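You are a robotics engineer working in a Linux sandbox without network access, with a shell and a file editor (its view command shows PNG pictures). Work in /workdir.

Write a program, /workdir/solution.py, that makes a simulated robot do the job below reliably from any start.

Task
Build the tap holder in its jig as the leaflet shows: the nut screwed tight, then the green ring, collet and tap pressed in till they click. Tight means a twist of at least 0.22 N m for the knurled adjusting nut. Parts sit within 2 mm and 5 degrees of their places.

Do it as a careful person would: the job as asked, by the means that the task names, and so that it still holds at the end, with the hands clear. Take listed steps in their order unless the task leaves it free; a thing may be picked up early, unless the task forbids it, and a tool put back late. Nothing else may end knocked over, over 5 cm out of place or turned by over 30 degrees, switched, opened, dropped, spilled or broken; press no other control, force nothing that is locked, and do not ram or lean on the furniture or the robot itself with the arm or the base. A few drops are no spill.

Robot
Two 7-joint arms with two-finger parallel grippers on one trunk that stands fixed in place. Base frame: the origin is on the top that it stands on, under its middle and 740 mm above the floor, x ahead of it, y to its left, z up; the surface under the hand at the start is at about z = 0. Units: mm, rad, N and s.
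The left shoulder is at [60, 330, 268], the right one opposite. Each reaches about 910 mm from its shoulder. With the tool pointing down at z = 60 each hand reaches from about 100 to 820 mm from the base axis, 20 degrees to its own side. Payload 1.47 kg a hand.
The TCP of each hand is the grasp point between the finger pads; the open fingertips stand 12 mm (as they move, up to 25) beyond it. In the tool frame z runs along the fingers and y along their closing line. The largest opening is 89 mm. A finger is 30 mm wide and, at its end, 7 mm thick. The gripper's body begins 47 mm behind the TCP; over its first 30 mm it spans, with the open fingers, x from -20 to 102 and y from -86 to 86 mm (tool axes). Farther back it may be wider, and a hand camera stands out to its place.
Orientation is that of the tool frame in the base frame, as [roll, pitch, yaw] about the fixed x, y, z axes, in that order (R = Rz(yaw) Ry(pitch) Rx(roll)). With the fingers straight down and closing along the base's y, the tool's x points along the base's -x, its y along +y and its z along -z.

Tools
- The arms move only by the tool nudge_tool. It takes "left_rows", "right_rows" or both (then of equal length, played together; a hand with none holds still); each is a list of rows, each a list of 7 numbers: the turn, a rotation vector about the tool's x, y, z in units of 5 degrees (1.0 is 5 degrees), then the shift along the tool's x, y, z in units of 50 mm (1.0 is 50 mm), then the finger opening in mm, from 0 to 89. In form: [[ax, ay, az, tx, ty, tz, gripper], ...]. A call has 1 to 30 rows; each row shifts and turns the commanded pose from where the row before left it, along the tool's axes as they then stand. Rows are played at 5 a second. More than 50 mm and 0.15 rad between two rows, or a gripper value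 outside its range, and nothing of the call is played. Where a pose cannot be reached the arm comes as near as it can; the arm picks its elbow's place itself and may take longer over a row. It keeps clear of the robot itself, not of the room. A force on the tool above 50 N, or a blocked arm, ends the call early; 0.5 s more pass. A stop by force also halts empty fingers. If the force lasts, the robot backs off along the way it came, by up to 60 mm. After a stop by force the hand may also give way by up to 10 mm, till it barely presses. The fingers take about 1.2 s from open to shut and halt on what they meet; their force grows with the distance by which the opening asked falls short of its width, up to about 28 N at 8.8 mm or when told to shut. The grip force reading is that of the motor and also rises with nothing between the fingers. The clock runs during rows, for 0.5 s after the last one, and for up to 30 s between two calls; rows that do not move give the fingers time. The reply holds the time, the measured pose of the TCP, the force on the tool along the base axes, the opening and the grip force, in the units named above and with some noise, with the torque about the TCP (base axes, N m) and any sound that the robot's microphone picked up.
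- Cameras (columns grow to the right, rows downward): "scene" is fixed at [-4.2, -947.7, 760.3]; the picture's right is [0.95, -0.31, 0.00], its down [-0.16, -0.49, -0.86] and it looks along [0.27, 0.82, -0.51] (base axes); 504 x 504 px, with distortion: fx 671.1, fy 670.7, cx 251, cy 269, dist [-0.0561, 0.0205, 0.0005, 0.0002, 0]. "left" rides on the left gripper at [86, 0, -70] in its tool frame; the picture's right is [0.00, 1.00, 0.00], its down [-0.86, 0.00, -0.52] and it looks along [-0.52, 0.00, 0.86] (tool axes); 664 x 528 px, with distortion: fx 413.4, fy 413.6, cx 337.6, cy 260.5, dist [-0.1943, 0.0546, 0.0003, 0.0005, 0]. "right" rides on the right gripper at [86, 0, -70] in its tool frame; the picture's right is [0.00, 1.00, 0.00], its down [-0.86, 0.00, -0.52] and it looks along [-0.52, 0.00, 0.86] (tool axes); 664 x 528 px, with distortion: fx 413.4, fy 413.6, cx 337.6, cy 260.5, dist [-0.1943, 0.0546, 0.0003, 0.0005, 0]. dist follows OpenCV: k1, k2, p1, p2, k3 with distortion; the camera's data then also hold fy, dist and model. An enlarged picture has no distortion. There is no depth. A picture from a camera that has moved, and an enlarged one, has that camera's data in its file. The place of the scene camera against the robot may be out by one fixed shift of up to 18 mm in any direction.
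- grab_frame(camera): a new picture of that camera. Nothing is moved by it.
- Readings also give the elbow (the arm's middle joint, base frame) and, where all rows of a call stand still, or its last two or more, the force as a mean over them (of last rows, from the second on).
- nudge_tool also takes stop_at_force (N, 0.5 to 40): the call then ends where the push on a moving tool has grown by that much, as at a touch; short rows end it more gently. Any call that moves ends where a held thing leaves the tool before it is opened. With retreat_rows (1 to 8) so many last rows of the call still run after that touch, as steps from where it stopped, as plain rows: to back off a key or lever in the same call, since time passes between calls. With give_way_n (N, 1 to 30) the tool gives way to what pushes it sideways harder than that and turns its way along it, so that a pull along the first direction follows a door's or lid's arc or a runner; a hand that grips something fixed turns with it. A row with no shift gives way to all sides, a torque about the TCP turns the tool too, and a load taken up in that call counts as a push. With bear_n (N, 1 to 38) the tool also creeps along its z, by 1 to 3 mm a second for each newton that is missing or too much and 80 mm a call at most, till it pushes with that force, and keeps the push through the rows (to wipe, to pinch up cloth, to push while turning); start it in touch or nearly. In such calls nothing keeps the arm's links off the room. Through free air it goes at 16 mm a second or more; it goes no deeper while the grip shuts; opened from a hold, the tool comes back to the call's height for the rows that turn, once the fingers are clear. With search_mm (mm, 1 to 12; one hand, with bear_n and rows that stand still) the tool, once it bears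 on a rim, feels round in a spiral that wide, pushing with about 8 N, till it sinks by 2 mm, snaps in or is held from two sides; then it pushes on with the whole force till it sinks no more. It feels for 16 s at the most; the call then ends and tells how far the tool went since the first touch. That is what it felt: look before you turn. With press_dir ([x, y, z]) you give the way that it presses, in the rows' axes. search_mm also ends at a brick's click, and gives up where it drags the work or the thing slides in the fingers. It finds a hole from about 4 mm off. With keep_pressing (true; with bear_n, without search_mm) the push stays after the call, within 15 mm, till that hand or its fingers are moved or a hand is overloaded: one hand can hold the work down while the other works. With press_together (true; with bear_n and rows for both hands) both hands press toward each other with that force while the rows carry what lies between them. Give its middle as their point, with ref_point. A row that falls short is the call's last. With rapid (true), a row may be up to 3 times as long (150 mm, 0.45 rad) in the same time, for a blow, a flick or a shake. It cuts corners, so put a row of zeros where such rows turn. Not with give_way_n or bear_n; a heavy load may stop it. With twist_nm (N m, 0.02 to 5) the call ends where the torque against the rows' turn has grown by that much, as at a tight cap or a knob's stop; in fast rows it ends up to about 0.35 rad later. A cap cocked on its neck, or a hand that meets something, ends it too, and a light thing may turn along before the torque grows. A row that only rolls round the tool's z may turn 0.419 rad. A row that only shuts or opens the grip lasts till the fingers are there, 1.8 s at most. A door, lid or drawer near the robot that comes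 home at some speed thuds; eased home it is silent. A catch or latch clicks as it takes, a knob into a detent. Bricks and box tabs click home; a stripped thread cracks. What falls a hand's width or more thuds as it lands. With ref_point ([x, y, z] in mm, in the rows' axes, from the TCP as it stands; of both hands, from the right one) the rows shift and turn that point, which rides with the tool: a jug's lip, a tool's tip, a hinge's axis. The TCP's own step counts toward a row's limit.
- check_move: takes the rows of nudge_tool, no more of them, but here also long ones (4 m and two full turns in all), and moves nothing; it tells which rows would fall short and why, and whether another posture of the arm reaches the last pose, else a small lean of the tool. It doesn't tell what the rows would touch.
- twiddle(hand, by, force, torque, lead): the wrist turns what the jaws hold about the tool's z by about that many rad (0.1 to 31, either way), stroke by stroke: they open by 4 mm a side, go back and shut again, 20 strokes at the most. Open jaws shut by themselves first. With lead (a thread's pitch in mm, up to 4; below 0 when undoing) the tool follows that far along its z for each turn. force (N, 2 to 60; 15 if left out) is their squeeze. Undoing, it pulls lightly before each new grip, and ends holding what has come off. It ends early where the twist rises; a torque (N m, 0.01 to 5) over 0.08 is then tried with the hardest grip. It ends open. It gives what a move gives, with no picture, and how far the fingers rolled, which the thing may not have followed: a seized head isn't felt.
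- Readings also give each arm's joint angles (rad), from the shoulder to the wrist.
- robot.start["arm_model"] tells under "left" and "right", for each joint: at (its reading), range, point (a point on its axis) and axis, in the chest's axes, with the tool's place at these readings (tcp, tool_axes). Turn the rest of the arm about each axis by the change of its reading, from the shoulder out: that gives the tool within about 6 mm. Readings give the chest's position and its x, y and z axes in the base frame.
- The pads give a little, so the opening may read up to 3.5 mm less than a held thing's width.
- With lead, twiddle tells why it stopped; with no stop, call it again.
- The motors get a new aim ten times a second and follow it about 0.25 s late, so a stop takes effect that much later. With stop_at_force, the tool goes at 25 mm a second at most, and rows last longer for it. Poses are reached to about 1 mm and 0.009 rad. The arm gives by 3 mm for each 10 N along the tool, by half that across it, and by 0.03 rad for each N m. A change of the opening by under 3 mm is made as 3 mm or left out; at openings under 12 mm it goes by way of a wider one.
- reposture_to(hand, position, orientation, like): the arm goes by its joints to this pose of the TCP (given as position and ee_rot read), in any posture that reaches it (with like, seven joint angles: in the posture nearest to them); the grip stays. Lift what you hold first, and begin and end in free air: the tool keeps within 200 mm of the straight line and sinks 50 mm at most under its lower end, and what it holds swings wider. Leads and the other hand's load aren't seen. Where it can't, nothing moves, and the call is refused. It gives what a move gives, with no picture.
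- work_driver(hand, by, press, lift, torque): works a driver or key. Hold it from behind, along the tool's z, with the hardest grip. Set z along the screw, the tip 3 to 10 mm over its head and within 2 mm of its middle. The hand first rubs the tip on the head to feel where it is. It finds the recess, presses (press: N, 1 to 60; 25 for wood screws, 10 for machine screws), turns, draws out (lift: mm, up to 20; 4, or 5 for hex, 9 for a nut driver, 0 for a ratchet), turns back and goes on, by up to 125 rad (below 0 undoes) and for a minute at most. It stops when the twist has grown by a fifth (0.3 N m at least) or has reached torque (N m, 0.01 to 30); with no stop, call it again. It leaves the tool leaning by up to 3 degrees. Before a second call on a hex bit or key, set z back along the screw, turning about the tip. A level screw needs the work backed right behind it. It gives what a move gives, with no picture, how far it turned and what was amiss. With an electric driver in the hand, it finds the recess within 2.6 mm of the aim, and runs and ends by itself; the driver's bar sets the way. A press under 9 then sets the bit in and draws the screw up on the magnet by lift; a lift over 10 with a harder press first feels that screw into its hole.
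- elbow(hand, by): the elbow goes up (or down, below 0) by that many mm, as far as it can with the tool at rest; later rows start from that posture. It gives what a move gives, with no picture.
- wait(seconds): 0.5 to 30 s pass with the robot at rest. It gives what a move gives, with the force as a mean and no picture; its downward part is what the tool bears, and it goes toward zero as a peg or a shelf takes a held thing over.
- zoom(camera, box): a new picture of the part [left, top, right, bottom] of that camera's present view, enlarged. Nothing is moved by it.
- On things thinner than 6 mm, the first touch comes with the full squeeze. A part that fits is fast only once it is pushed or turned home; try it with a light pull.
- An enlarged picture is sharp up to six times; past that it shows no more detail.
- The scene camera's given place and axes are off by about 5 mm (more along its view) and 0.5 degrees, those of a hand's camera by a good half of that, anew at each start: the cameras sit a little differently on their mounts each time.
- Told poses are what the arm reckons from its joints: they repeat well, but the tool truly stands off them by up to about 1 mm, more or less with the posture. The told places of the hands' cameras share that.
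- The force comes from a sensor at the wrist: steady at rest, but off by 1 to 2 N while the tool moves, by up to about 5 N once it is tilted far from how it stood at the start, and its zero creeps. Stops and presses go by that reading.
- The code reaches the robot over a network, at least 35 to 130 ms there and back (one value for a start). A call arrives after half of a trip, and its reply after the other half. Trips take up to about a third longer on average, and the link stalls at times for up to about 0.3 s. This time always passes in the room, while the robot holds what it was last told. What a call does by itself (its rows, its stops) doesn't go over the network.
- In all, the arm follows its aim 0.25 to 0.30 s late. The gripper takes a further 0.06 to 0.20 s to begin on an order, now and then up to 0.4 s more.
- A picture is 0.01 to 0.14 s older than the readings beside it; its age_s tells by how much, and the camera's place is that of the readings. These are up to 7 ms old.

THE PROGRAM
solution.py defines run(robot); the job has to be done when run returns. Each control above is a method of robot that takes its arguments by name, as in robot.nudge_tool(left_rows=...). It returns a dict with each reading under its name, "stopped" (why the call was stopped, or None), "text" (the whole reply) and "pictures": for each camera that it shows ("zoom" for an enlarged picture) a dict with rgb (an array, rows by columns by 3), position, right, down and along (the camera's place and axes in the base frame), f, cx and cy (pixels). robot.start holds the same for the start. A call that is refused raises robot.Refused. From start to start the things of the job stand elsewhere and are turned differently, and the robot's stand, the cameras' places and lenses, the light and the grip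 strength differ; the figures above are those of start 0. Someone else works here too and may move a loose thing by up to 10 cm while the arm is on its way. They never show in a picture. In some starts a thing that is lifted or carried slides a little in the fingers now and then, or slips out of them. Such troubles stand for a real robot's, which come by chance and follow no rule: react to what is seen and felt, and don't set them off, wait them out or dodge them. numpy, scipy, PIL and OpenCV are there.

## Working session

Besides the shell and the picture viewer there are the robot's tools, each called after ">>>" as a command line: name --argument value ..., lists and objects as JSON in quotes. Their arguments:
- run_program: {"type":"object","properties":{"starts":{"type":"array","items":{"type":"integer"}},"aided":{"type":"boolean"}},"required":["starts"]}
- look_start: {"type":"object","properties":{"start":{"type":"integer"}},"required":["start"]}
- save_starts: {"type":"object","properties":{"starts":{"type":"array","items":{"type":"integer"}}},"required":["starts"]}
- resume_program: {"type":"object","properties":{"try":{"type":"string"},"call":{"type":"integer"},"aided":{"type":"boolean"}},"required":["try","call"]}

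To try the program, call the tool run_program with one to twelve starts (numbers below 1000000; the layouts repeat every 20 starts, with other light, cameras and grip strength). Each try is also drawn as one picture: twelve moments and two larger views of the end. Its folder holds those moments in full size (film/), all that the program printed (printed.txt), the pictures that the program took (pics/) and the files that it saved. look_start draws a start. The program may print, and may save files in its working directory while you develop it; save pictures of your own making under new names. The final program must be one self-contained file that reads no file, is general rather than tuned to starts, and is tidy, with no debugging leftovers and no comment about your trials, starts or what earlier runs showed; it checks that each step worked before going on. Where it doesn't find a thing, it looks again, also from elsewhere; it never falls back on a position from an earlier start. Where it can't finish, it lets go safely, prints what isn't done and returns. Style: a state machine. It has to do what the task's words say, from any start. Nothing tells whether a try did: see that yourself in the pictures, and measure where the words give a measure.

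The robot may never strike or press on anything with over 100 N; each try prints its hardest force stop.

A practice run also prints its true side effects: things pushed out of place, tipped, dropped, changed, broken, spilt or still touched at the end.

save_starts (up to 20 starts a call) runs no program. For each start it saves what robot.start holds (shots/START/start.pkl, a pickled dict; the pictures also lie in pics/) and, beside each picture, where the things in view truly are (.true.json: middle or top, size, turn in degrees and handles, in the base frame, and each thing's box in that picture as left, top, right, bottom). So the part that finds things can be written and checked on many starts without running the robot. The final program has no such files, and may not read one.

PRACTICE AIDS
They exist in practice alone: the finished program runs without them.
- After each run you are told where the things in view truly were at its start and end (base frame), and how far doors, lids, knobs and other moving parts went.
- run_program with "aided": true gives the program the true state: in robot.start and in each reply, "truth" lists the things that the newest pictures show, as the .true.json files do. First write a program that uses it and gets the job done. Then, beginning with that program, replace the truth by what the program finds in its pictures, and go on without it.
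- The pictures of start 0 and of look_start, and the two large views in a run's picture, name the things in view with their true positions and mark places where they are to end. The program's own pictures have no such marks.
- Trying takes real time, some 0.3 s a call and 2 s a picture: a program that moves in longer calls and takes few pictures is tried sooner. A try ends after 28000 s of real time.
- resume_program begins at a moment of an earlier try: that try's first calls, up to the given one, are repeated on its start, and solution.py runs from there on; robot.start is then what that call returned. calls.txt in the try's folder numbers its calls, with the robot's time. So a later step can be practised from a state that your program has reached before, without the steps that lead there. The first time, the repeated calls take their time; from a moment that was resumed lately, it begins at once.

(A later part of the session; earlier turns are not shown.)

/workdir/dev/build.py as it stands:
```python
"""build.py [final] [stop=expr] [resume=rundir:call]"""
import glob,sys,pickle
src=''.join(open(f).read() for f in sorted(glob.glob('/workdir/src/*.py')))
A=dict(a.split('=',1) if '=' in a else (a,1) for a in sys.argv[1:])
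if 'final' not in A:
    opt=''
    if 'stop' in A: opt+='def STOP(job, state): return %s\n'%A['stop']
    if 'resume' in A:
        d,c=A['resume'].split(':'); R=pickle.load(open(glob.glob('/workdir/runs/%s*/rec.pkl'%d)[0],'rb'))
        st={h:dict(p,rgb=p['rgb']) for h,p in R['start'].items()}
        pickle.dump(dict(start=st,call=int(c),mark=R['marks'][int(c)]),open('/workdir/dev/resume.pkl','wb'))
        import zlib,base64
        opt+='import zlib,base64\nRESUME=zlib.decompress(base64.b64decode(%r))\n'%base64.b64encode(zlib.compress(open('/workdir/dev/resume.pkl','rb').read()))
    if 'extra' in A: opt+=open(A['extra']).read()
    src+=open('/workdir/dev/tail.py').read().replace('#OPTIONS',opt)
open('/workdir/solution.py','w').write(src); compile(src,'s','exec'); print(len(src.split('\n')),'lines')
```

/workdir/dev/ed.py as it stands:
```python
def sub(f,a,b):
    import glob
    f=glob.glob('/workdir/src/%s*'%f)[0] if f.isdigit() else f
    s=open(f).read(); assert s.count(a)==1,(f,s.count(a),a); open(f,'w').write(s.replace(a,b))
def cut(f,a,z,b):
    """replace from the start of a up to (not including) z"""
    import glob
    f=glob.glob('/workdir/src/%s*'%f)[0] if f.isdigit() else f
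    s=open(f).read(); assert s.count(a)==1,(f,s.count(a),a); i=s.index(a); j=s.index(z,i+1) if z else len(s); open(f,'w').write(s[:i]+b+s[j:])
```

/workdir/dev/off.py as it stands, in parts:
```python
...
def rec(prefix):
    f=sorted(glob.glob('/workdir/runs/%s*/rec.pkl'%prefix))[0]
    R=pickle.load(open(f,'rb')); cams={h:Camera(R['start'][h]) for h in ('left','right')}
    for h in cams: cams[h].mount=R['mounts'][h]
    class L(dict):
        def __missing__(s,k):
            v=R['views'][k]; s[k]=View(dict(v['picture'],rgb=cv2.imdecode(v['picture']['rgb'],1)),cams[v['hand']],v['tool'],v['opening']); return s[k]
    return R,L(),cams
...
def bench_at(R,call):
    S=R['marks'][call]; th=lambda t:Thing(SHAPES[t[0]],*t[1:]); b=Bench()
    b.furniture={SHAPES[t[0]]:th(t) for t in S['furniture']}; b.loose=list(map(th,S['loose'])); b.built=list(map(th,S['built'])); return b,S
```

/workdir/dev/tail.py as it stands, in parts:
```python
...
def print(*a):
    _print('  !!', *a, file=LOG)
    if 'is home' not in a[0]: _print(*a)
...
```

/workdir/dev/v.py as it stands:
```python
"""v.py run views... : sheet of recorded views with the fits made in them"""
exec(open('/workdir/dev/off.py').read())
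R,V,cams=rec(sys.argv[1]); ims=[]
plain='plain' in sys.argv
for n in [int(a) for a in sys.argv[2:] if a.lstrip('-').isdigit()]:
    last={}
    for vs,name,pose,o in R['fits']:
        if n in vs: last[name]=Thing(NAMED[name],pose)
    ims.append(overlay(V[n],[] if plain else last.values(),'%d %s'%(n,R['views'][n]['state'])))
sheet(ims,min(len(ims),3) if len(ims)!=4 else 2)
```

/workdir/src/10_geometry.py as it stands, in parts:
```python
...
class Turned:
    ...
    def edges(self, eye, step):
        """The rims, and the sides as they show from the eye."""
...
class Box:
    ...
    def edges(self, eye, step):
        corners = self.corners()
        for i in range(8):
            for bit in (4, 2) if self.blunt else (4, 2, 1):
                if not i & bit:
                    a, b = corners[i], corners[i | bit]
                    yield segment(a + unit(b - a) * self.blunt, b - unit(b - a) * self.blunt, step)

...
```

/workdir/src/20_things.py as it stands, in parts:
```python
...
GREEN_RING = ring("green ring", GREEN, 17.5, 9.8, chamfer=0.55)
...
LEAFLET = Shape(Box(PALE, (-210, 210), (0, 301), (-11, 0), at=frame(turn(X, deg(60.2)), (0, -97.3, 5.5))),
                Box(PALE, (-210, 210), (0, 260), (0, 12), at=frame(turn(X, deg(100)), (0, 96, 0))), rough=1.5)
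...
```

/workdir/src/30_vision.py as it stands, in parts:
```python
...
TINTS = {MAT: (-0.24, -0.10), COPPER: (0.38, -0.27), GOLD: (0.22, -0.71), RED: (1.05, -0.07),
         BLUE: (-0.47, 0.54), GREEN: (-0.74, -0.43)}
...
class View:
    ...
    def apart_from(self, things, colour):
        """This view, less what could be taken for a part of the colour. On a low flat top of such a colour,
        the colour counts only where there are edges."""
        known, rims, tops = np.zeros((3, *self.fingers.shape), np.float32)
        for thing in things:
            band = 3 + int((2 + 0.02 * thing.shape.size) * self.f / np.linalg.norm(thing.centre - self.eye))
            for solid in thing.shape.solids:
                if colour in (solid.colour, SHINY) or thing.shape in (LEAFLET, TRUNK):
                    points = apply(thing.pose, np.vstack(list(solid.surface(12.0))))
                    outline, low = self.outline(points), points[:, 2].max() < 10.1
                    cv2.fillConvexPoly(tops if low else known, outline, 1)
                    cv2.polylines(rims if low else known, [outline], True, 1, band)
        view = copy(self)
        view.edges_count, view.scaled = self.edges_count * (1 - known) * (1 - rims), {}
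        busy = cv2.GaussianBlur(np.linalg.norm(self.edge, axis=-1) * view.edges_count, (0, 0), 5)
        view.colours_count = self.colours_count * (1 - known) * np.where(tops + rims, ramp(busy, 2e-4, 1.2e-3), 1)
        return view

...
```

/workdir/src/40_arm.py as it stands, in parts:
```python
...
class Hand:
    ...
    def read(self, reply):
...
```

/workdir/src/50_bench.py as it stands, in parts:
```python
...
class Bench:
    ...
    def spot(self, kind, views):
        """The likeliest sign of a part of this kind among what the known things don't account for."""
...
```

```bash
cd /workdir && cat src/60_job.py
```

```text
# ---------------------------------------------------------------- the job

class State(Enum):
    SURVEY = auto()
    CALIBRATE = auto()
    TAKE_STOCK = auto()
    FIND = auto()
    GRASP = auto()
    DRAG = auto()
    SET_DOWN = auto()
    INSERT = auto()
    KEY = auto()
    SCREW = auto()
    PRESS = auto()
    CHECK = auto()
    RECOVER = auto()
    FINISH = auto()
    END = auto()


@dataclass(frozen=True)
class Step:
    kind: Kind
    top: float      # the height of the part's top once it is home
    then: State     # what follows once it has gone in

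    @property
    def seat(self):
        return self.top - self.kind.shape.height


LEAFLET_STEPS = [
    Step(BODY, 111.0, State.KEY), Step(FRICTION_DISC, 57.0, State.CHECK), Step(DRIVE_RING, 66.2, State.CHECK),
    Step(FRICTION_DISC, 70.2, State.CHECK), Step(PRESSURE_PLATE, 75.2, State.CHECK),
    Step(WAVE_SPRING, 80.2, State.CHECK), Step(WAVE_SPRING, 85.2, State.CHECK), Step(SLIP_WASHER, 88.2, State.CHECK),
    Step(NUT, 100.2, State.SCREW), Step(GREEN_RING, 111.0, State.PRESS), Step(COLLET, 123.0, State.PRESS),
    Step(TAP, 182.3, State.PRESS)]

TRIES_PER_STEP = 28
HOVER = 55.0            # above the mouth, where the camera sees both it and the held part
ASIDES = 1.2 * np.array([(0, 0), (0, 0), (-1, 0), (1, 0), (0, 1), (0, -1), (-2, 0), (2, 0), (-3.5, 0), (3.5, 0)])
BLOCK_TO_SLOT = deg(54.0)   # from where the body's dogs meet the outside of the jig's blocks
DOG_HEIGHT = 8.0
THREAD_PITCH = 1.5
PRESS_LIMIT = 38.0
TIGHT = 0.33            # N m


class Job:
    """The state machine: the method of each state does its work and gives the next state."""

    def __init__(self, robot):
        self.robot, self.bench = robot, Bench()
        self.hands = [Hand(robot, "left"), Hand(robot, "right")]
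        self.hand, self.parked, self.calibrated = self.hands[0], [], []
        self.steps, self.tries, self.surveys = list(LEAFLET_STEPS), 0, 0
        self.overhead, self.ahead, self.vain_views = [], [], []
        self.part = self.grip = self.hold = self.axis = None
        self.swap_hands, self.failed_grasps = False, []

    def run(self):
        state = State.SURVEY
        while state is not State.END:
            if state in (State.SURVEY, State.FIND, State.RECOVER):
                self.tries += 1
                state = state if self.tries <= TRIES_PER_STEP else State.FINISH
            try:
                state = getattr(self, state.name.lower())()
            except (Trouble, ValueError, self.robot.Refused) as trouble:
                print(f"{state.name.lower()}: {trouble}")
                state = State.END if state is State.FINISH else State.RECOVER

    @property
    def step(self):
        return self.steps[0]

    @property
    def kind(self):
        return self.steps[0].kind

    @property
    def planner(self):
        held = self.hand.held_width is not None
        return Planner(self.hand, self.bench, apply(self.hold, self.kind.shape.cloud(8.0)) if held else None)

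    @property
    def can_go_in(self):
        return can_insert(self.kind, self.grip, self.hold)

    def is_at_holder(self, place):
        return bool(self.bench.built) and np.linalg.norm(place[:2] - self.bench.built[0].pose[:2, 3]) < 15

    # ---- looking

    def park(self, hand):
        if hand not in self.parked:
            aside = [(0, frame(pointing_down(yaw), (150, hand.side * 680, 400))) for yaw in np.pi + deg([0, 45, -45])]
            if not Planner(hand, self.bench).travel_to_any(aside):
                raise Trouble("no way to park the arm")
            self.parked.append(hand)

    def use(self, hand):
        """Takes one hand for the work, with its fingers open and the other one out of its way."""
        for other in self.hands:
            if other is not hand:
                self.park(other)
        self.hand, self.parked = hand, [other for other in self.parked if other is not hand]
        if hand.opening < WIDE_OPEN:
            hand.move(raised(hand.aim, TRAVEL_HEIGHTS[0]), must_reach=False)
            hand.grip(WIDE_OPEN)

    def survey(self):
        """Pictures of the whole table, from other places each time."""
        yaw, x, ys = [(0, 340, (330, 100)), (np.pi, 460, (380, 130)), (0, 280, (520, 100))][self.surveys % 3]
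        self.surveys += 1
        self.overhead, self.ahead = [], []
        for hand in sorted(self.hands, key=lambda h: h is not self.hand):
            self.use(hand)
            for y in ys:
                target = np.array([x, hand.side * y, 0.0])
                options = [(4 * abs(a), aimed(target, 532, yaw + a, deg(-37))) for a in deg([0, 20, -20, 45, -45])]
                if self.planner.travel_to_any(options):
                    self.overhead.append(hand.look(target, 255))
            target = np.array([600, hand.side * ys[1], 130.0])
            if self.planner.travel_to_any([(abs(a), aimed(target, 520, a, deg(8))) for a in deg([0, 20, -20])]):
                self.ahead.append(hand.look())
        complete = self.overhead and self.ahead and self.bench.find_furniture(self.overhead, self.ahead)
        if JIG not in self.bench.furniture or not complete and self.surveys < 3:
            return State.SURVEY
        return State.CALIBRATE if len(self.calibrated) < len(self.hands) else State.TAKE_STOCK

    def calibrate(self):
        """Finds how each camera sits on its mount, from views of the empty jig."""
        for hand in sorted(self.hands, key=lambda h: h is not self.hand):
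            if hand in self.calibrated:
                continue
            self.use(hand)
            jig, views = self.bench.furniture[JIG], []
            for distance, pitch in (380, 12), (190, 0), (190, -20), (260, 20), (190, 0):
                if self.planner.go_to_see(jig, distance, views, deg(pitch)):
                    views.append(hand.look(jig.centre, 85))
            views += [view for view in showing(self.overhead, jig.centre) if view.camera is hand.camera]
            jig = fit_mount(views, jig)
            if jig is None:
                del self.bench.furniture[JIG]
                return State.SURVEY
            self.bench.furniture[JIG] = jig
            self.calibrated.append(hand)
        self.bench.find_furniture(self.overhead, self.ahead)
        return State.TAKE_STOCK

    def take_stock(self):
        self.bench.loose = [thing for thing in self.bench.loose if thing.outline]
        self.bench.take_stock(self.overhead, [step.kind for step in self.steps])
        return State.FIND if self.bench.sightings(self.kind) else State.SURVEY

    def find(self):
        """Makes out the next part's pose from close by, and looks around if it isn't where it seemed to be."""
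        bench, kind = self.bench, self.kind
        if not bench.sightings(kind):
            return State.SURVEY
        lead = min(bench.sightings(kind), key=lambda thing: np.linalg.norm(thing.centre - self.hand.pose[:3, 3]))
        self.use(self.hands[int(lead.centre[1] < 0) ^ self.swap_hands])
        views = []
        for _ in range(2):
            if self.planner.go_to_see(lead, 240, views + self.vain_views):
                views.append(self.hand.look(lead.centre, 42 + kind.shape.size / 2))
        if not views:
            self.swap_hands = not self.swap_hands
            if self.swap_hands:
                return State.FIND
        self.part = bench.make_out(lead, views, 30) if views else None
        if self.part:
            for other in [thing for thing in bench.near(self.part.centre, 45, self.part) if thing in bench.loose]:
                bench.make_out(other, views, 60 if self.failed_grasps else 10)
            return State.GRASP
        print(f"the {kind.name} isn't where it seemed to be")
        bench.loose.remove(lead)
        bench.false_leads.append(lead.centre)
        self.vain_views += views
        if len(bench.false_leads) % 2 == 0:
            return State.SURVEY
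        views = []
        for _ in range(2):
            if self.planner.go_to_see(lead, 380, views):
                views.append(self.hand.look(lead.centre, 180))
        bench.take_stock(views, [step.kind for step in self.steps if step.kind is kind])
        return State.FIND

    # ---- handling

    def approach(self):
        """Takes the hand to where a grasp of the part begins; gives the grasp and how far it is from there."""
        for _ in range(4):
            grasp = self.planner.grasp(self.part, self.failed_grasps)
            if grasp is None:
                break
            self.failed_grasps.append(grasp.tool)
            if self.hand.opening != grasp.opening:
                self.hand.grip(grasp.opening)
            run_up = 40 + tip_depth(grasp.grip.width) - apply(grasp.hold, self.kind.shape.cloud(4.0))[:, 2].min()
            if self.planner.travel(shifted(grasp.tool, -grasp.tool[:3, 2] * run_up)) and self.hand.can_move(grasp.tool):
                return grasp, run_up
        return None, None

    def close_in(self, grasp, goal, run_up):
        """Feels its way to the goal, right down to what a thin part lies on, and shuts the fingers, which stretch
        as they shut; tells whether they have the part."""
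        hand, ahead = self.hand, goal[:3, 2]
        stretch = tip_depth(grasp.grip.width) - tip_depth(grasp.opening)
        to_touch = 1.5 + stretch if grasp.room < 3.6 and (self.kind is TAP or self.kind.shape.height < 6) else 0.0
        hand.move(shifted(goal, -ahead * (run_up - 32)), step=15.0)
        short = hand.advance(ahead, run_up - 37, 6.0, 4.0)
        if short < 2:
            short = hand.advance(ahead, (goal - hand.pose)[:3, 3] @ ahead + to_touch) - to_touch
        if short >= 3:
            return False
        if short < 2 and (hand.stopped or to_touch):
            hand.shift(-max(stretch - 0.8, 0.5) * ahead)
        hand.grip(0)
        return abs(hand.width - grasp.grip.width) < 3.5

    def grasp(self):
        hand, kind, part = self.hand, self.kind, self.part
        grasp, run_up = self.approach()
        if grasp is None:
            return State.DRAG
        ahead, self.grip = grasp.tool[:3, 2], grasp.grip
        seen = align([hand.look(part.centre, 20 + kind.shape.size / 2)], kind.shape, part.pose, CLOSE, 3.0,
                     screens=self.bench.near(part.centre, 80, part))
        if seen.outline < 0.28 or seen.colour < 0.15 or np.linalg.norm(seen.centre - part.centre) > 3.5:
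            print(f"the {kind.name} seems to have moved")
            return State.FIND
        goal = shifted(grasp.tool, seen.centre - part.centre)
        if not self.close_in(grasp, goal, run_up):
            print(f"the fingers missed the {kind.name}")
            hand.grip(grasp.opening)
            hand.shift(-ahead * run_up, step=15.0)
            return State.FIND
        self.hold = shifted(grasp.hold, (goal - hand.pose)[:3, 3] @ goal[:3, :3] * (1, 0, 1))
        hand.held_width = hand.width
        self.bench.loose.remove(part)
        self.bench.false_leads, self.vain_views, self.failed_grasps, self.swap_hands = [], [], [], False
        if self.is_at_holder(part.centre) and not hand.shift(Z * 12, step=1.5, stop_at_force=3.0):
            print(f"the {kind.name} is fast on the holder")
            self.let_go()
            return State.SCREW if kind is NUT else State.CHECK
        hand.move(shifted(hand.aim, Z * 12), shifted(hand.aim, Z * 24), shifted(hand.aim, Z * 55), step=16.0)
        return State.INSERT if self.can_go_in else State.SET_DOWN

    def drag(self):
        """Draws a part that the fingers can't get round into the open, under their shut tips."""
        hand, part, way = self.hand, self.part, self.planner.way_out(self.part)
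        starts = [] if way is None else self.planner.drag_starts(part, way)
        hand.grip(0)
        if not self.planner.carry([(cost, shifted(T, Z * 20)) for cost, T in starts]):
            self.swap_hands = not self.swap_hands
            return State.FIND
        hand.advance(-Z, 30, 3.0)
        start = hand.pose
        hand.move(shifted(hand.aim, way), step=4.0, must_reach=False,
                  bear_n=4.0, press_dir=(-start[2, :3]).tolist(), stop_at_force=15.0)
        part.pose = shifted(part.pose, (hand.pose - start)[:3, 3] * (1, 1, 0))
        hand.shift(Z * 40, step=10.0)
        self.failed_grasps = []
        return State.FIND

    def measure_hold(self, view):
        """Finds how the part now lies in the fingers. One picture tells little about its distance, so it is
        taken to have slid along the fingers or turned between them, unless a shift across them plainly shows."""
        shape, tool, pivot = self.kind.shape, view.tool, self.grip.middle
        pose, axes = tool @ self.hold, tool[:3, :3]
        middle = apply(pose, pivot)
        attitudes = [shifted(about(middle, turn(axes[:, 1], a)) @ pose, -middle) for a in deg(span(-48, 48, 4))]

        def fits(across, spread):
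            places = middle + grid(span(-across, across, 1), [0], span(-15, 15 + shape.height / 5, 1)) @ axes.T
            starts = pose, *best_few(shape, search([view], shape, attitudes, places, 1.5), 4)
            return [align([view], shape, start, spread, 2.5, axes, pivot) for start in starts]

        unmoved, *slid = fits(0, [0.2, 0.7, 2.5, 0.005, 0.03, 0.005])
        seen = [fit for fit in (unmoved, *slid, *fits(15, [2.5, 0.7, 2.5, 0.005, 0.1, 0.005])) if fit.outline > 0.35]
        if seen:
            best = max(seen, key=lambda fit: fit.outline + 0.14 * (fit is unmoved) + 0.1 * (fit in slid))
            self.hold = np.linalg.inv(tool) @ best.pose

    def let_go(self):
        """Opens the fingers and draws them clear."""
        hand, self.hold = self.hand, None
        hand.grip(self.grip.width + 14)
        back = shifted(hand.aim, -hand.aim[:3, 2] * 36)
        hand.move(back, shifted(back, Z * 10), step=12.0, must_reach=False)

    def set_down(self):
        """Puts the held part on the table so that it can be taken in a better way."""
        hand, shape = self.hand, self.kind.shape
        self.measure_hold(hand.look(apply(hand.pose @ self.hold, shape.middle), 20 + shape.size / 2))
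        planner = self.planner
        places = planner.resting_places(self.kind, self.grip, self.hold)
        if not planner.carry([(cost, shifted(T, Z * (22 - least(T, planner.blocks)))) for cost, T in places]):
            raise Trouble("no place to put the part down")
        self.measure_hold(hand.look(apply(hand.pose @ self.hold, shape.middle), 20 + shape.size / 2))
        part = Thing(shape, hand.pose @ self.hold)
        if part.axis[2] > np.cos(deg(30)):
            hand.move(about(part.centre, swing(part.axis, Z)) @ hand.aim)
        gap = Thing(shape, hand.pose @ self.hold).cloud(4.0)[:, 2].min()
        if hand.advance(-Z, gap - 5, 5.0, 4.0) < 1:
            hand.advance(-Z, 9, 3.0, 1.0)
        self.bench.loose.append(Thing(shape, hand.pose @ self.hold))
        self.let_go()
        return State.FIND

    # ---- building

    def mouth(self):
        """What the next part goes on or into, and the height of its rim."""
        if not self.bench.built:
            return self.bench.furniture[JIG], 38.0
        if self.kind is TAP:
            return self.bench.built[-1], self.bench.built[-1].pose[2, 3] + COLLET.shape.height
        return Thing(SHAFT_END, self.bench.built[0].pose), LEAFLET_STEPS[0].top

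    def holding(self, height, yaw=0.0):
        """The tool's pose that holds the part upright on the holder's axis, with its lower end at that height."""
        R = turn(Z, yaw) @ swing(self.hand.aim[:3, :3] @ self.hold[:3, 2], Z) @ self.hand.aim[:3, :3]
        return frame(R, self.axis + Z * height - R @ self.hold[:3, 3])

    def held_height(self):
        return (self.hand.pose @ self.hold)[2, 3]

    def line_up(self):
        """Measures the held part and the mouth under it in one picture."""
        hand, (mouth, rim) = self.hand, self.mouth()
        part = Thing(self.kind.shape, hand.pose @ self.hold)
        eye = apply(hand.pose, LENS[:3, 3])
        top, bottom = apply(part.pose, Z * part.shape.height) - eye, self.axis + Z * rim - eye
        view = hand.look(eye + 150 * unit(unit(top) + unit(bottom)), 75 * angle_between(top, bottom) + 30)
        self.measure_hold(view)
        screens = [Thing(part.shape, hand.pose @ self.hold), *(t for t in self.bench.built[1:] if t is not mouth)]
        seen = best_of(align([view], mouth.shape, shifted(mouth.pose, hand.pose[:3, 0] * off),
                             [1.5, 1.5, 0.1, 0.002, 0.002, 0.002], 2.5, screens=screens) for off in (0, 2, -2, 4, -4))
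        if seen.outline > 0.3:
            self.axis = seen.pose[:3, 3] * (1, 1, 0)

    def enter(self, rim, aside):
        """Lowers the part past the rim with a twist, so that it slides in and doesn't jam; tells whether it did."""
        hand = self.hand
        twist = 0.0 if self.kind is TAP and lean_of(self.hold) > deg(18) else 0.07 * hand.freer_way
        start = shifted(self.holding(rim + 3, -4 * twist), hand.aim[:3, :2] @ aside)
        centre = (start @ self.hold)[:3, 3]
        hand.move(start, step=15.0)
        hand.move(*(shifted(about(centre, turn(Z, twist * depth)) @ start, -Z * depth) for depth in range(1, 12)),
                  stop_at_force=7.0)
        return self.held_height() < rim - 4

    def lower(self):
        """Guides the part down as far as it goes; tells whether it may be let go there."""
        hand, seat = self.hand, self.step.seat
        if self.held_height() > seat + 18:
            hand.advance(-Z, self.held_height() - seat - 12, step=3.0)
        hand.advance(-Z, self.held_height() - seat + (6 if self.kind is TAP else 2))
        return self.kind is not TAP or abs(self.held_height() - seat) < 4.5

    def insert(self):
        hand, (mouth, rim) = self.hand, self.mouth()
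        self.axis = mouth.pose[:3, 3] * (1, 1, 0)
        around = self.bench.cloud(12.0)
        around = around[np.linalg.norm((around - self.axis)[:, :2], axis=1) > 35]
        opened = bulk(self.kind.width + 14)
        roomy = [self.planner.room(self.holding(self.step.seat, yaw), opened, around) > 8 for yaw in YAWS]
        options = [self.holding(rim + HOVER, yaw) for yaw in YAWS[roomy & np.roll(roomy, 1) & np.roll(roomy, -1)]]
        roll = 0.6 if self.step.then in (State.KEY, State.SCREW) else 0
        postures = [hand.arm.posture(T)[0] for T in options]
        if not self.planner.carry([(roll * abs(q[6]), T) for q, T in zip(postures, options) if q is not None]):
            return State.SET_DOWN
        for aside in ASIDES if self.kind is TAP else ASIDES[:6]:
            for _ in range(3):
                self.line_up()
                if not self.can_go_in:
                    return State.SET_DOWN
                if hand.is_at(self.holding(rim + HOVER), 5):
                    break
                hand.move(self.holding(rim + HOVER), step=15.0)
            hand.sounds = ""
            if self.enter(rim, aside) and self.lower():
                if self.kind is not BODY:
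                    self.let_go()
                return self.step.then
            print(f"the {self.kind.name} didn't go in")
            hand.shift(Z * (rim + HOVER - self.held_height()), step=12.0)
        return State.SET_DOWN

    def spin(self, angle, **guard):
        """Turns the tool round the holder's axis; tells whether it got all the way."""
        start = self.hand.aim
        goals = [about(self.axis, turn(Z, a)) @ start for a in np.linspace(0, angle, 2 + int(abs(angle) / 0.115))[1:]]
        return self.hand.move(*goals, sweep=0.03 if guard else 0.12, **guard)

    def key(self):
        """Turns the body till the dogs under its flange meet the jig's blocks, and lifts them over into the slots.
        They are in once the body is held both ways."""
        hand = self.hand
        for sweep in deg([80, 125, 80, 125, 100, 80]):
            floor, way = self.held_height(), hand.freer_way
            hand.shift(Z * 2.0)
            if self.spin(sweep * way, twist_nm=0.12):
                hand.advance(-Z, DOG_HEIGHT + 4)
                continue
            blocked = hand.pose
            if not self.spin(-deg(14) * way, twist_nm=0.12):
                hand.advance(-Z, DOG_HEIGHT)
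                self.let_go()
                return State.CHECK
            backed = abs(rotation_between(blocked, hand.aim)[2])
            for angle in BLOCK_TO_SLOT + backed, deg(-2.5), deg(5), deg(-7.5), deg(10):
                hand.shift(Z * (floor + DOG_HEIGHT + 4 - self.held_height()), step=6.0)
                self.spin(angle * way)
                hand.advance(-Z, DOG_HEIGHT + 6, 16.0)
                if self.held_height() < floor + 0.58 * DOG_HEIGHT:
                    break
        print("the body's dogs didn't find the slots")
        hand.shift(Z * (38 + HOVER - self.held_height()), step=12.0)
        return State.SET_DOWN if self.tries % 2 else State.INSERT

    def over_axis(self, height, opening):
        """The upright tool on the holder's axis, with its fingertips at that height."""
        aim = self.hand.aim
        return frame(swing(aim[:3, 2], -Z) @ aim[:3, :3], self.axis + Z * (height + tip_depth(opening)))

    def touch(self):
        """Feels for the top of the part from above; gives how much higher than home it is."""
        hand, top = self.hand, self.step.top
        opening = 26.0 if self.kind is GREEN_RING else 30.0 if self.kind.is_ring else 0.0
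        above = max(top, LEAFLET_STEPS[0].top) + 14
        if hand.opening != opening:
            hand.move(raised(hand.aim, above + 26), self.over_axis(above, opening), step=20.0)
            hand.grip(opening)
        else:
            clear = hand.pose[2, 3] - tip_depth(opening) + 4
            hand.move(shifted(hand.aim, Z * 4), self.over_axis(clear, opening), step=3.0)
        tips = hand.pose[2, 3] - tip_depth(opening)
        if tips < top + 6 or hand.advance(-Z, tips - top - 5, step=3.5) < 1:
            hand.advance(-Z, hand.pose[2, 3] - tip_depth(opening) - top + 5, step=1.0)
        return hand.pose[2, 3] - tip_depth(opening) - top

    def draw_back(self):
        self.hand.move(raised(self.hand.aim, max(self.step.top, LEAFLET_STEPS[0].top) + 45), step=15.0)

    def not_home(self):
        """Leaves the part to be looked for at the holder."""
        self.draw_back()
        self.bench.loose.append(Thing(self.kind.shape, flat(*self.axis[:2], self.step.seat + 5)))
        return State.FIND

    def screw(self):
        hand = self.hand
        hand.move(self.over_axis(self.step.seat + 8, self.kind.width), step=15.0)
        for _ in range(5):
            hand.call("twiddle", hand=hand.name, by=14, lead=THREAD_PITCH, torque=TIGHT)
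            hand.opening = max(hand.width, self.kind.width + 8)
            if "torque asked for" in hand.stopped:
                return State.CHECK
        return self.not_home()

    def press(self):
        hand = self.hand
        for _ in range(3):
            if not -2.5 < self.touch() < 12:
                break
            hand.push_to_click(PRESS_LIMIT)
            if "snap" in hand.sounds:
                return State.CHECK
        return self.not_home()

    def check(self):
        """Makes sure by its height that the part is home."""
        hand, step = self.hand, self.step
        off = self.touch()
        if off > 1.5 and step.then is State.CHECK:
            hand.advance(-Z, off + 3, 12.0)
            off = self.touch()
        if abs(off) > (2.2 if step.then is not State.PRESS else 5):
            print(f"the {step.kind.name} stands {off:.1f} mm from home")
            return self.not_home()
        self.draw_back()
        self.bench.built.append(Thing(step.kind.shape, shifted(self.bench.furniture[JIG].pose, Z * step.seat)))
        print(f"the {step.kind.name} is home ({off:+.1f} mm)")
        self.steps, self.tries = self.steps[1:], 0
        return State.FIND if self.steps else State.FINISH

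    def recover(self):
        """Gets the hand clear after a slip or a bump."""
        hand = self.hand
        if "force" in hand.stopped or hand.is_pushed:
            self.bench.bumps.append(hand.pose[:3, 3])
        if hand.is_pushed:
            hand.shift(40 * unit(hand.force), step=5.0, must_reach=False, stop_at_force=5.0)
        if not hand.can_move(shifted(hand.aim, Z * 20)):
            hand.unwind()
        if hand.held_width is not None or self.hold is None:
            hand.shift(Z * float(np.clip(230 - hand.pose[2, 3], 0, 60)), step=10.0, must_reach=False)
        if hand.held_width is not None:
            return State.INSERT if self.kind is TAP and self.can_go_in else State.SET_DOWN
        if self.hold is None:
            return State.SURVEY if len(self.calibrated) < len(self.hands) else State.FIND
        x, y, z = middle = apply(hand.pose @ self.hold, self.kind.shape.middle)
        self.let_go()
        if self.is_at_holder(middle) and self.step.then is State.CHECK:
            return State.CHECK
        height = min(z, self.step.seat) if self.is_at_holder(middle) else 10
        self.bench.loose.append(Thing(self.kind.shape, flat(x, y, height)))
        return State.FIND

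    def finish(self):
        """Lets go of what is still held, moves the hands away and tells what is left to do."""
        left = ", ".join(step.kind.name for step in self.steps)
        print(f"not fitted: {left}" if left else "the tap holder is built")
        if self.hand.held_width is not None:
            self.hand.advance(-Z, self.held_height() + 10, step=3.0)
            self.let_go()
        for hand in self.hands:
            self.park(hand)
        return State.END


def run(robot):
    Job(robot).run()
```

```bash
cd /workdir && cat src/00_head.py src/20_things.py; cat dev/t2.py dev/t_spot3.py
```

```text
"""Builds the tap holder in its jig. Lengths are in mm, angles in rad, forces in N."""

from copy import copy
from dataclasses import dataclass
from enum import Enum, auto
from functools import cache
from itertools import islice

import cv2
import numpy as np
from scipy.optimize import least_squares
from scipy.spatial import KDTree
from scipy.spatial.transform import Rotation



# ---------------------------------------------------------------- the things of the job

MAT, PALE, STEEL, SHINY, DARK, COPPER, GOLD, RED, BLUE, GREEN = range(10)


@dataclass(frozen=True)
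class Grip:
    """A stretch of a part's axis where it may be gripped, and its width there."""
    low: float
    high: float
    width: float

    @property
    def middle(self):
        return Z * (self.low + self.high) / 2


@dataclass(frozen=True)
class Kind:
    """A sort of part. Its own z is its axis, from the end that goes in first."""
    name: str
    shape: Shape
    colour: int         # that marks it out
    mark: float         # where along its axis it has that colour
    grips: tuple        # the first is the one to fit it by; another serves to get it out of a tight spot
    leans: tuple        # the angles from upright, in degrees, at which it may lie about

    @property
    def width(self):
        return self.grips[0].width

    @property
    def is_ring(self):
        return self.shape.height < self.width / 2


def ring(name, colour, outer, top, chamfer=0.0, bottom=0.0, rough=0.16):
    inner, c = 11.95, chamfer
    corners = [(inner + c, bottom), (outer - c, bottom), (outer, bottom + c), (outer, top - c),
               (outer - c, top), (inner + c, top), (inner, top - c), (inner, bottom + c)]
    shape = Shape(Turned(colour, corners if c else corners[::2]), rough=rough)
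    return Kind(name, shape, colour, top / 2, (Grip(0, top + bottom, 2 * outer),), (0, 14, 28, 42, 58, 74, 90))


FRICTION_DISC = ring("friction disc", COPPER, 22.0, 3.9, chamfer=0.5)
DRIVE_RING = ring("drive ring", SHINY, 24.4, 9.1, rough=0.45)
PRESSURE_PLATE = ring("pressure plate", GOLD, 23.45, 4.9, chamfer=0.55)
WAVE_SPRING = ring("wave spring", BLUE, 21.0, 4.1, bottom=1.2, rough=0.3)
SLIP_WASHER = ring("slip washer", RED, 21.95, 2.9, chamfer=0.5)
NUT = ring("adjusting nut", DARK, 21.97, 12.0, rough=0.2)
GREEN_RING = ring("green ring", GREEN, 17.5, 9.8, chamfer=0.55)
BODY = Kind("holder body", Shape(
    Turned(SHINY, [(0, 0), (13.3, 0), (15.6, 1.9), (15.6, 31.2), (0, 31.2)]),
    Turned(DARK, [(0, 31.2), (24.4, 31.2), (24.4, 37.4), (23.8, 38), (0, 38)]),
    Turned(SHINY, [(0, 38), (11.65, 38), (11.65, 93.6), (10.4, 96), (8.9, 96), (8, 93.4), (8, 76), (0, 76)])),
    DARK, 35, (Grip(41, 93, 23.3), Grip(2, 30, 31.2)), (0, 16, 60, 74, 90, 103, 180))
COLLET = Kind("collet", Shape(
    Turned(SHINY, [(0, 0), (6.3, 0), (7.68, 2), (7.68, 17), (0, 17)]),
    Turned(SHINY, [(0, 17), (11, 17), (11, 28.5), (10.5, 29), (5.8, 29), (4.7, 27.9), (4.7, 17.5), (0, 17.5)])),
    SHINY, 16, (Grip(17, 29, 22.0), Grip(2, 16, 15.4)), (0, 25, 55, 77, 90, 115, 180))
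TAP = Kind("tap", Shape(
    rod(SHINY, 4.5, 0, 57.9), Turned(GOLD, [(0, 57.9), (5.85, 57.9), (5.85, 83), (4.85, 85), (0, 85)])),
    GOLD, 71, (Grip(58, 83, 11.7), Grip(15, 55, 9.0)), (0, 75, 89, 104))
PLAINEST_FIRST = [BODY, SLIP_WASHER, WAVE_SPRING, GREEN_RING, FRICTION_DISC, PRESSURE_PLATE, TAP, NUT, DRIVE_RING,
                  COLLET]
KIND_OF = {kind.shape: kind for kind in PLAINEST_FIRST}

SHAFT_END = Shape(Turned(SHINY, [(0, 70), (11.65, 70), *BODY.shape.solids[2].profile[2:]]))
JIG = Shape(
    Box(STEEL, (-45, 45), (-60, 60), (0, 9), blunt=5), Box(STEEL, (-44, 44), (-59, 59), (1, 10), blunt=5),
    Turned(STEEL, [(15.9, 10), (30, 10), (30, 37.4), (29.4, 38), (17.3, 38), (15.9, 36.6)]),
    *(rod(DARK, 5.35, 9, 10.2, (34 * x, 49 * y)) for x, y in grid((1, -1), (1, -1))),
    *(Box(DARK, (5.5 * x, 14.35 * x), (17.25 * y, 25.95 * y), (38, 46)) for x, y in grid((1, -1), (1, -1))))


@dataclass(frozen=True)
class Board:
    """A board's shape, bare and with its parts on it, and the places made for these."""
    bare: Shape
    full: Shape
    stations: list


def board(stations, *fixtures):
    pedestal = [(0, 10), (17, 10), (17, 20), (10.3, 20), (10.3, 25), (0, 25)]
    rings = [(kind, place[:2]) for kind, place in stations if kind.is_ring]
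    solids = [Box(PALE, (-115, 115), (-75, 75), (0, 10), blunt=8), *fixtures]
    solids += [Turned(STEEL, pedestal, at) for _, at in rings]
    stock = [Turned(kind.colour, kind.shape.solids[0].profile + (0, 20), at) for kind, at in rings]
    return Board(Shape(*solids), Shape(*solids, *stock), stations)


BOARDS = [
    board([(FRICTION_DISC, (-76, -38, 20)), (FRICTION_DISC, (-76, 38, 20)), (DRIVE_RING, (0, -38, 20)),
           (WAVE_SPRING, (0, 38, 20)), (SLIP_WASHER, (76, 38, 20))], tube(STEEL, 21.3, 17.7, 10, 20.7, (76, -38))),
    board([(NUT, (-76, -38, 20)), (PRESSURE_PLATE, (0, -38, 20)), (WAVE_SPRING, (76, -38, 20)), (TAP, (76, 38, 10))],
          rod(STEEL, 10.5, 10, 15, (-76, 38)), tube(STEEL, 13, 8.6, 10, 25, (0, 38)),
          tube(STEEL, 11, 5.6, 10, 31.5, (76, 38)))]
LEAFLET = Shape(Box(PALE, (-210, 210), (0, 301), (-11, 0), at=frame(turn(X, deg(60.2)), (0, -97.3, 5.5))),
                Box(PALE, (-210, 210), (0, 260), (0, 12), at=frame(turn(X, deg(100)), (0, 96, 0))), rough=1.5)
# The robot's fixed parts, with the room that it keeps round its arms' columns.
TRUNK = Shape(rod(PALE, 55, 0, 700), *(rod(PALE, 66, 0, 320, (60, y)) for y in (330, -330)))
exec(open('/workdir/dev/off.py').read())
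class H: pass
def fake(R,S,hand=None):
    h=H(); i=S['hand'] if hand is None else hand; n=('left','right')[i]; h.side=(1,-1)[i]; h.arm=Arm(R['model']['arm_model'][n],np.array(R['model']['chest position'])); h.aim=S['hands'][i]['aim']; h.q=h.arm.posture(h.aim)[0]; h.opening=89; h.width=22; return h
if __name__=='__main__':
  for run,call,kind in (('023_start40',88,BODY),('023_start47',102,BODY),('023_start46',537,COLLET)):
    R,V,cams=rec(run); b,S=bench_at(R,call); h=fake(R,S); p=Planner(h,b)
    o=p.resting_places(kind,S['hold']); print(run,len(o))
    for c,T in o[:14]: print(round(c,1),T[:3,3],T[:3,2],p.strain(shifted(T,Z*25)), p.room(shifted(T,Z*25),bulk(22),b.cloud(8.0)))
exec(open('/workdir/dev/t_lead.py').read().split('out=[]')[0])
for a in sys.argv[1:]:
  for f in sorted(glob.glob('/workdir/runs/%s*/rec.pkl'%a)):
    run=os.path.basename(os.path.dirname(f)); R,V,cams=rec(run)
    if not R['views'] or not R['views'][0]['state'].startswith('SURVEY'): continue
    c=min(c for c,m in R['marks'].items() if m['state']=='FIND'); b,S=bench_at(R,c); b.loose=[]
    views=[V[i] for i in (0,1,3,4)]; t0=time.time(); b.take_stock(views,[s.kind for s in LEAFLET_STEPS])
    T=truth(run); out=[]
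    for n in 'holder body','size ring','tap collet':
        s=b.sightings(KINDS[n]); out.append('%s %s'%(n.split()[1],'none' if not s else '%.0f(%.2f)'%(np.linalg.norm(s[0].centre-T[n]),s[0].outline) if n in T else '?'))
    print(run,*out,len(b.loose),'t%.0f'%(time.time()-t0),flush=True)
```

```bash
cd /workdir && python3 dev/build.py final && cp -r src src_bak8 && python3 dev/v.py 055_start319 70 73 68 69 plain; cat dev/off.py | head -60
```

```text
1897 lines
import glob,pickle,time,sys,os
os.environ['OMP_NUM_THREADS']=os.environ['OPENBLAS_NUM_THREADS']='1'
for f in sorted(glob.glob('/workdir/src/*.py')): exec(compile(open(f).read(),f,'exec'))
from PIL import Image
np.set_printoptions(precision=2,suppress=True,linewidth=200)
MOUNTS=pickle.load(open('/workdir/dev/mounts.pkl','rb'))
def load(f):
    D=pickle.load(open(f,'rb')); cams={h:Camera(D['start'][h]) for h in ('left','right')}
    for h in cams: cams[h].mount=MOUNTS.get((f,h),np.eye(4))
    class L(dict):
        def __missing__(s,k):
            v=D['views'][k]; s[k]=View(v['picture'],cams[v['hand']],v['tool'],v['opening']); return s[k]
    return D,L(),cams
def overlay(v,things,label=''):
    im=v.rgb.copy()
    for t in things:
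        p,_=t.shape.edges(apply(np.linalg.inv(t.pose),v.eye),300 if t.shape.size*v.f/np.linalg.norm(t.centre-v.eye)>120 else 60); p=apply(t.pose,p); p=p[v.shows(p)]
        for a,b in v.project(p): cv2.circle(im,(int(a*16),int(b*16)),14,(255,0,255),-1,cv2.LINE_AA,4)
    cv2.putText(im,label,(5,20),0,.6,(255,255,0),2); return im[:524,:660]
def sheet(ims,cols,out='/workdir/view/a.png',width=1980):
    ims=[cv2.resize(i,(660,524)) for i in ims]
    while len(ims)%cols: ims.append(ims[0]*0)
    M=np.vstack([np.hstack(ims[i:i+cols]) for i in range(0,len(ims),cols)]); k=min(1,width/M.shape[1])
    Image.fromarray(cv2.resize(M,None,fx=k,fy=k,interpolation=cv2.INTER_AREA)).save(out)
KINDS={'holder body':BODY,'friction disc':FRICTION_DISC,'drive ring':DRIVE_RING,'pressure plate':PRESSURE_PLATE,'wave spring':WAVE_SPRING,'slip washer':SLIP_WASHER,'knurled adjusting nut':NUT,'size ring':GREEN_RING,'tap collet':COLLET,'machine tap':TAP}
FILES=sorted(glob.glob('/workdir/runs/01[67]_*/data.pkl'))

def true_pose(t):
    k=KINDS[t['name']]; c=np.array(t['centre'],float); H=k.shape.height
    if t['tilt']==0: return flat(c[0],c[1],t['foot_top_z'][0])
def samples(name):
    for f in FILES:
        D,V,cams=load(f)
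        for k,d in D['views'].items():
            if k.startswith('hover') and 'fine'+k[5:] in D['views']:
                tr=min((t for t in D['truth'] if t['name'] in KINDS and t['name'].split()[-1]==k.split('_')[1]),key=lambda t:np.linalg.norm(d['tool'][:2,3]-t['centre'][:2]))
                if tr['name']==name: yield f[23:25],tr,V[k],V['fine'+k[5:]],V['near'+k[5:]]

def rec(prefix):
    f=sorted(glob.glob('/workdir/runs/%s*/rec.pkl'%prefix))[0]
    R=pickle.load(open(f,'rb')); cams={h:Camera(R['start'][h]) for h in ('left','right')}
    for h in cams: cams[h].mount=R['mounts'][h]
    class L(dict):
        def __missing__(s,k):
            v=R['views'][k]; s[k]=View(dict(v['picture'],rgb=cv2.imdecode(v['picture']['rgb'],1)),cams[v['hand']],v['tool'],v['opening']); return s[k]
    return R,L(),cams
SHAPES=[k.shape for k in PLAINEST_FIRST]+[JIG,LEAFLET,TRUNK]+[b.bare for b in BOARDS]
NAMED={k.name:k.shape for k in PLAINEST_FIRST}; NAMED.update(jig=JIG,shaft=SHAFT_END)
def bench_at(R,call):
    S=R['marks'][call]; th=lambda t:Thing(SHAPES[t[0]],*t[1:]); b=Bench()
    b.furniture={SHAPES[t[0]]:th(t) for t in S['furniture']}; b.loose=list(map(th,S['loose'])); b.built=list(map(th,S['built'])); return b,S
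```

View /workdir/view/a.png

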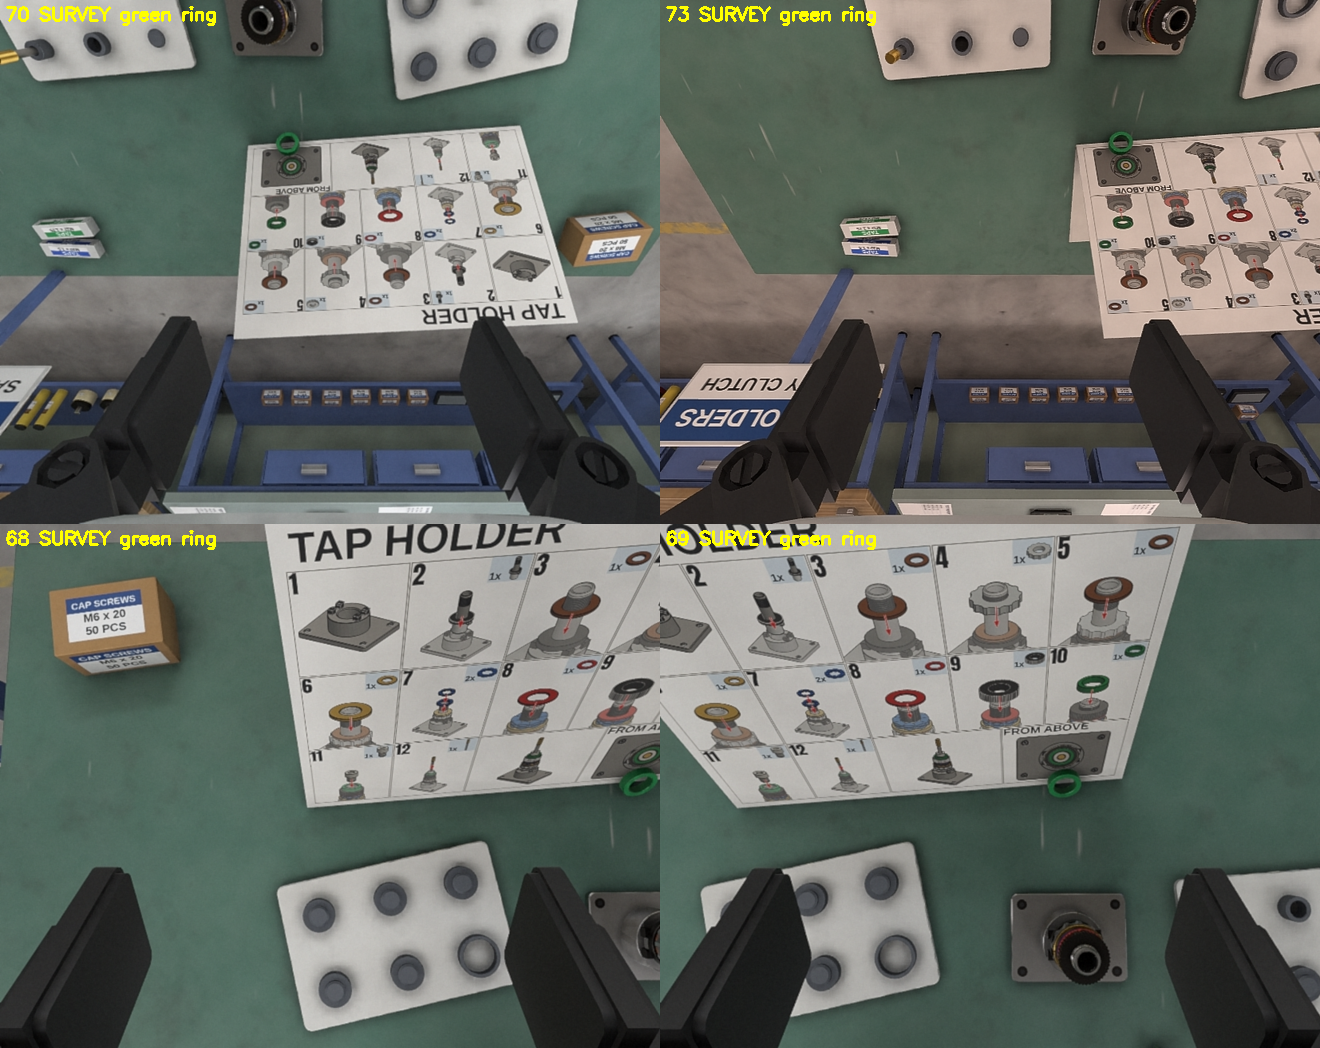

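```bash
cd /workdir && cat > /tmp/e.py <<'EOF'
exec(open('/workdir/dev/ed.py').read())
sub('30','''        the colour counts only where there are edges."""''','''        the colour counts only where there are edges. A gay part still shows against the leaflet's grey foot."""''')
sub('30','''                    outline, low = self.outline(points), points[:, 2].max() < 10.1
''','''                    if thing.shape is LEAFLET and colour in TINTS:
                        points = points[points[:, 2] > 40]
                    outline, low = self.outline(points), points[:, 2].max() < 10.1
''')
sub('30','A gay part still shows','A coloured part still shows')
EOF
python3 /tmp/e.py; cat > /tmp/t.py <<'EOF'
exec(open('/workdir/dev/t2.py').read().split("if __name__")[0])
R,V,cams=rec('055_start319'); 
print([(i,v['state'][:8]) for i,v in enumerate(R['views']) if 64<i<90])
for ids in (66,67),(68,69,71,72),(74,75,77,78),(80,81,83,84):
    b,S=bench_at(R,593)
    b.loose=[t for t in b.loose if t.shape is not GREEN_RING.shape]
    t=b.spot(GREEN_RING,[V[i] for i in ids])
    print(ids, None if t is None else (t.centre,t.axis,t.outline,t.colour))
EOF
(ulimit -v 3000000; timeout 500 python3 /tmp/t.py)
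```

```text
[(65, 'FIND gre'), (66, 'FIND gre'), (67, 'FIND gre'), (68, 'SURVEY g'), (69, 'SURVEY g'), (70, 'SURVEY g'), (71, 'SURVEY g'), (72, 'SURVEY g'), (73, 'SURVEY g'), (74, 'SURVEY g'), (75, 'SURVEY g'), (76, 'SURVEY g'), (77, 'SURVEY g'), (78, 'SURVEY g'), (79, 'SURVEY g'), (80, 'SURVEY g'), (81, 'SURVEY g'), (82, 'SURVEY g'), (83, 'SURVEY g'), (84, 'SURVEY g'), (85, 'SURVEY g'), (86, 'SURVEY g'), (87, 'SURVEY g'), (88, 'SURVEY g'), (89, 'SURVEY g')]
(66, 67) (array([461.96,  52.72,  17.29]), array([-0.79, -0.08,  0.6 ]), np.float64(0.7641856807012334), np.float32(0.910293))
(68, 69, 71, 72) (array([461.65,  52.7 ,  17.99]), array([-0.78, -0.09,  0.62]), np.float64(0.804794171803362), np.float32(0.8405237))
(74, 75, 77, 78) (array([462.44,  52.93,  15.31]), array([-0.78, -0.1 ,  0.62]), np.float64(0.8090273496137239), np.float32(0.83834827))
(80, 81, 83, 84) (array([462.2 ,  52.85,  15.73]), array([-0.78, -0.08,  0.62]), np.float64(0.7954724652542691), np.float32(0.84341604))
```

```bash
cd /workdir && (ulimit -v 3000000; timeout 570 python3 dev/t_spot3.py 046 047); python3 dev/build.py resume=055_start319:578 stop="len(job.steps)<2"
```

```text
046_start167 body 2(0.62) ring 2(0.78) collet 8(0.00) 12 t38
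046_start240 body 2(0.66) ring 1(0.84) collet 10(0.00) 12 t38
046_start243 body 1(0.69) ring 0(0.82) collet 11(0.00) 12 t39
046_start245 body 1(0.72) ring 2(0.78) collet 4(0.59) 12 t37
046_start246 body 1(0.71) ring 1(0.85) collet 1(0.57) 12 t36
046_start248 body 1(0.72) ring 4(0.89) collet 2(0.57) 12 t36
047_start249 body 1(0.74) ring 1(0.80) collet 4(0.00) 12 t34
047_start250 body 2(0.85) ring ? collet ? 12 t38
047_start251 body 1(0.71) ring 2(0.87) collet 9(0.00) 12 t36
047_start253 body 3(0.72) ring 1(0.84) collet 1(0.70) 12 t34
047_start255 body 1(0.78) ring 2(0.92) collet 2(0.58) 12 t34
047_start256 body 1(0.76) ring 1(0.85) collet 5(0.00) 12 t34
2030 lines
```

>>> resume_program --try "055_start319" --call 578

```text
start 319: the program ran to its end; ended at 2674 s after 1385 calls; force stops 1, the hardest at 50 N; side effects: none; picture: runs/056_start319/film.png
truly, at the start (base frame, mm): holder body middle [142.0, 171.0, 48.0], turned 67.0 degrees; friction disc middle [324.0, 395.0, 22.0], turned -78.0 degrees; drive ring middle [266.0, 304.0, 25.0], turned -78.0 degrees; friction disc middle [250.0, 378.0, 22.0], turned -78.0 degrees; pressure plate middle [255.0, -188.0, 23.0], turned -86.0 degrees; wave spring middle [340.0, 320.0, 23.0], turned -78.0 degrees; wave spring middle [261.0, -263.0, 23.0], turned -86.0 degrees; slip washer middle [357.0, 246.0, 22.0], turned -78.0 degrees; knurled adjusting nut middle [249.0, -112.0, 26.0], turned -86.0 degrees; size ring middle [390.0, -12.0, 5.0], turned -147.0 degrees; tap collet middle [175.0, -37.0, 11.0], turned 146.0 degrees; machine tap middle [336.0, -258.0, 53.0], turned -86.0 degrees; leaflet middle [548.0, 205.0, 133.0], turned -86.0 degrees; ring board middle [303.0, 312.0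, 13.0], turned -78.0 degrees; fittings board middle [293.0, -185.0, 16.0], turned -86.0 degrees; screw carton middle [630.0, 610.0, 30.0], turned -82.0 degrees
truly, at the end (base frame, mm): holder body middle [300.0, 49.0, 63.0], turned 90.0 degrees; friction disc middle [300.0, 50.0, 68.0], turned -107.0 degrees; drive ring middle [300.0, 49.0, 62.0], turned -106.0 degrees; friction disc middle [300.0, 49.0, 55.0], turned -106.0 degrees; pressure plate middle [300.0, 50.0, 73.0], turned -114.0 degrees; wave spring middle [300.0, 50.0, 78.0], turned -108.0 degrees; wave spring middle [261.0, -42.0, 3.0], turned -61.0 degrees; slip washer middle [391.0, 218.0, 10.0], turned 6.0 degrees; knurled adjusting nut middle [300.0, 49.0, 100.0], turned 34.0 degrees; size ring middle [300.0, 49.0, 110.0], turned -143.0 degrees; tap collet middle [175.0, -37.0, 11.0], turned 146.0 degrees; machine tap middle [336.0, -257.0, 53.0], turned -86.0 degrees
press: stopped in row 1 (left hand): the held thing left the tool; the commanded pose is now the measured one
press: stopped in row 2 (left hand): the held thing left the tool; the commanded pose is now the measured one
not fitted: green ring, collet, tap
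```

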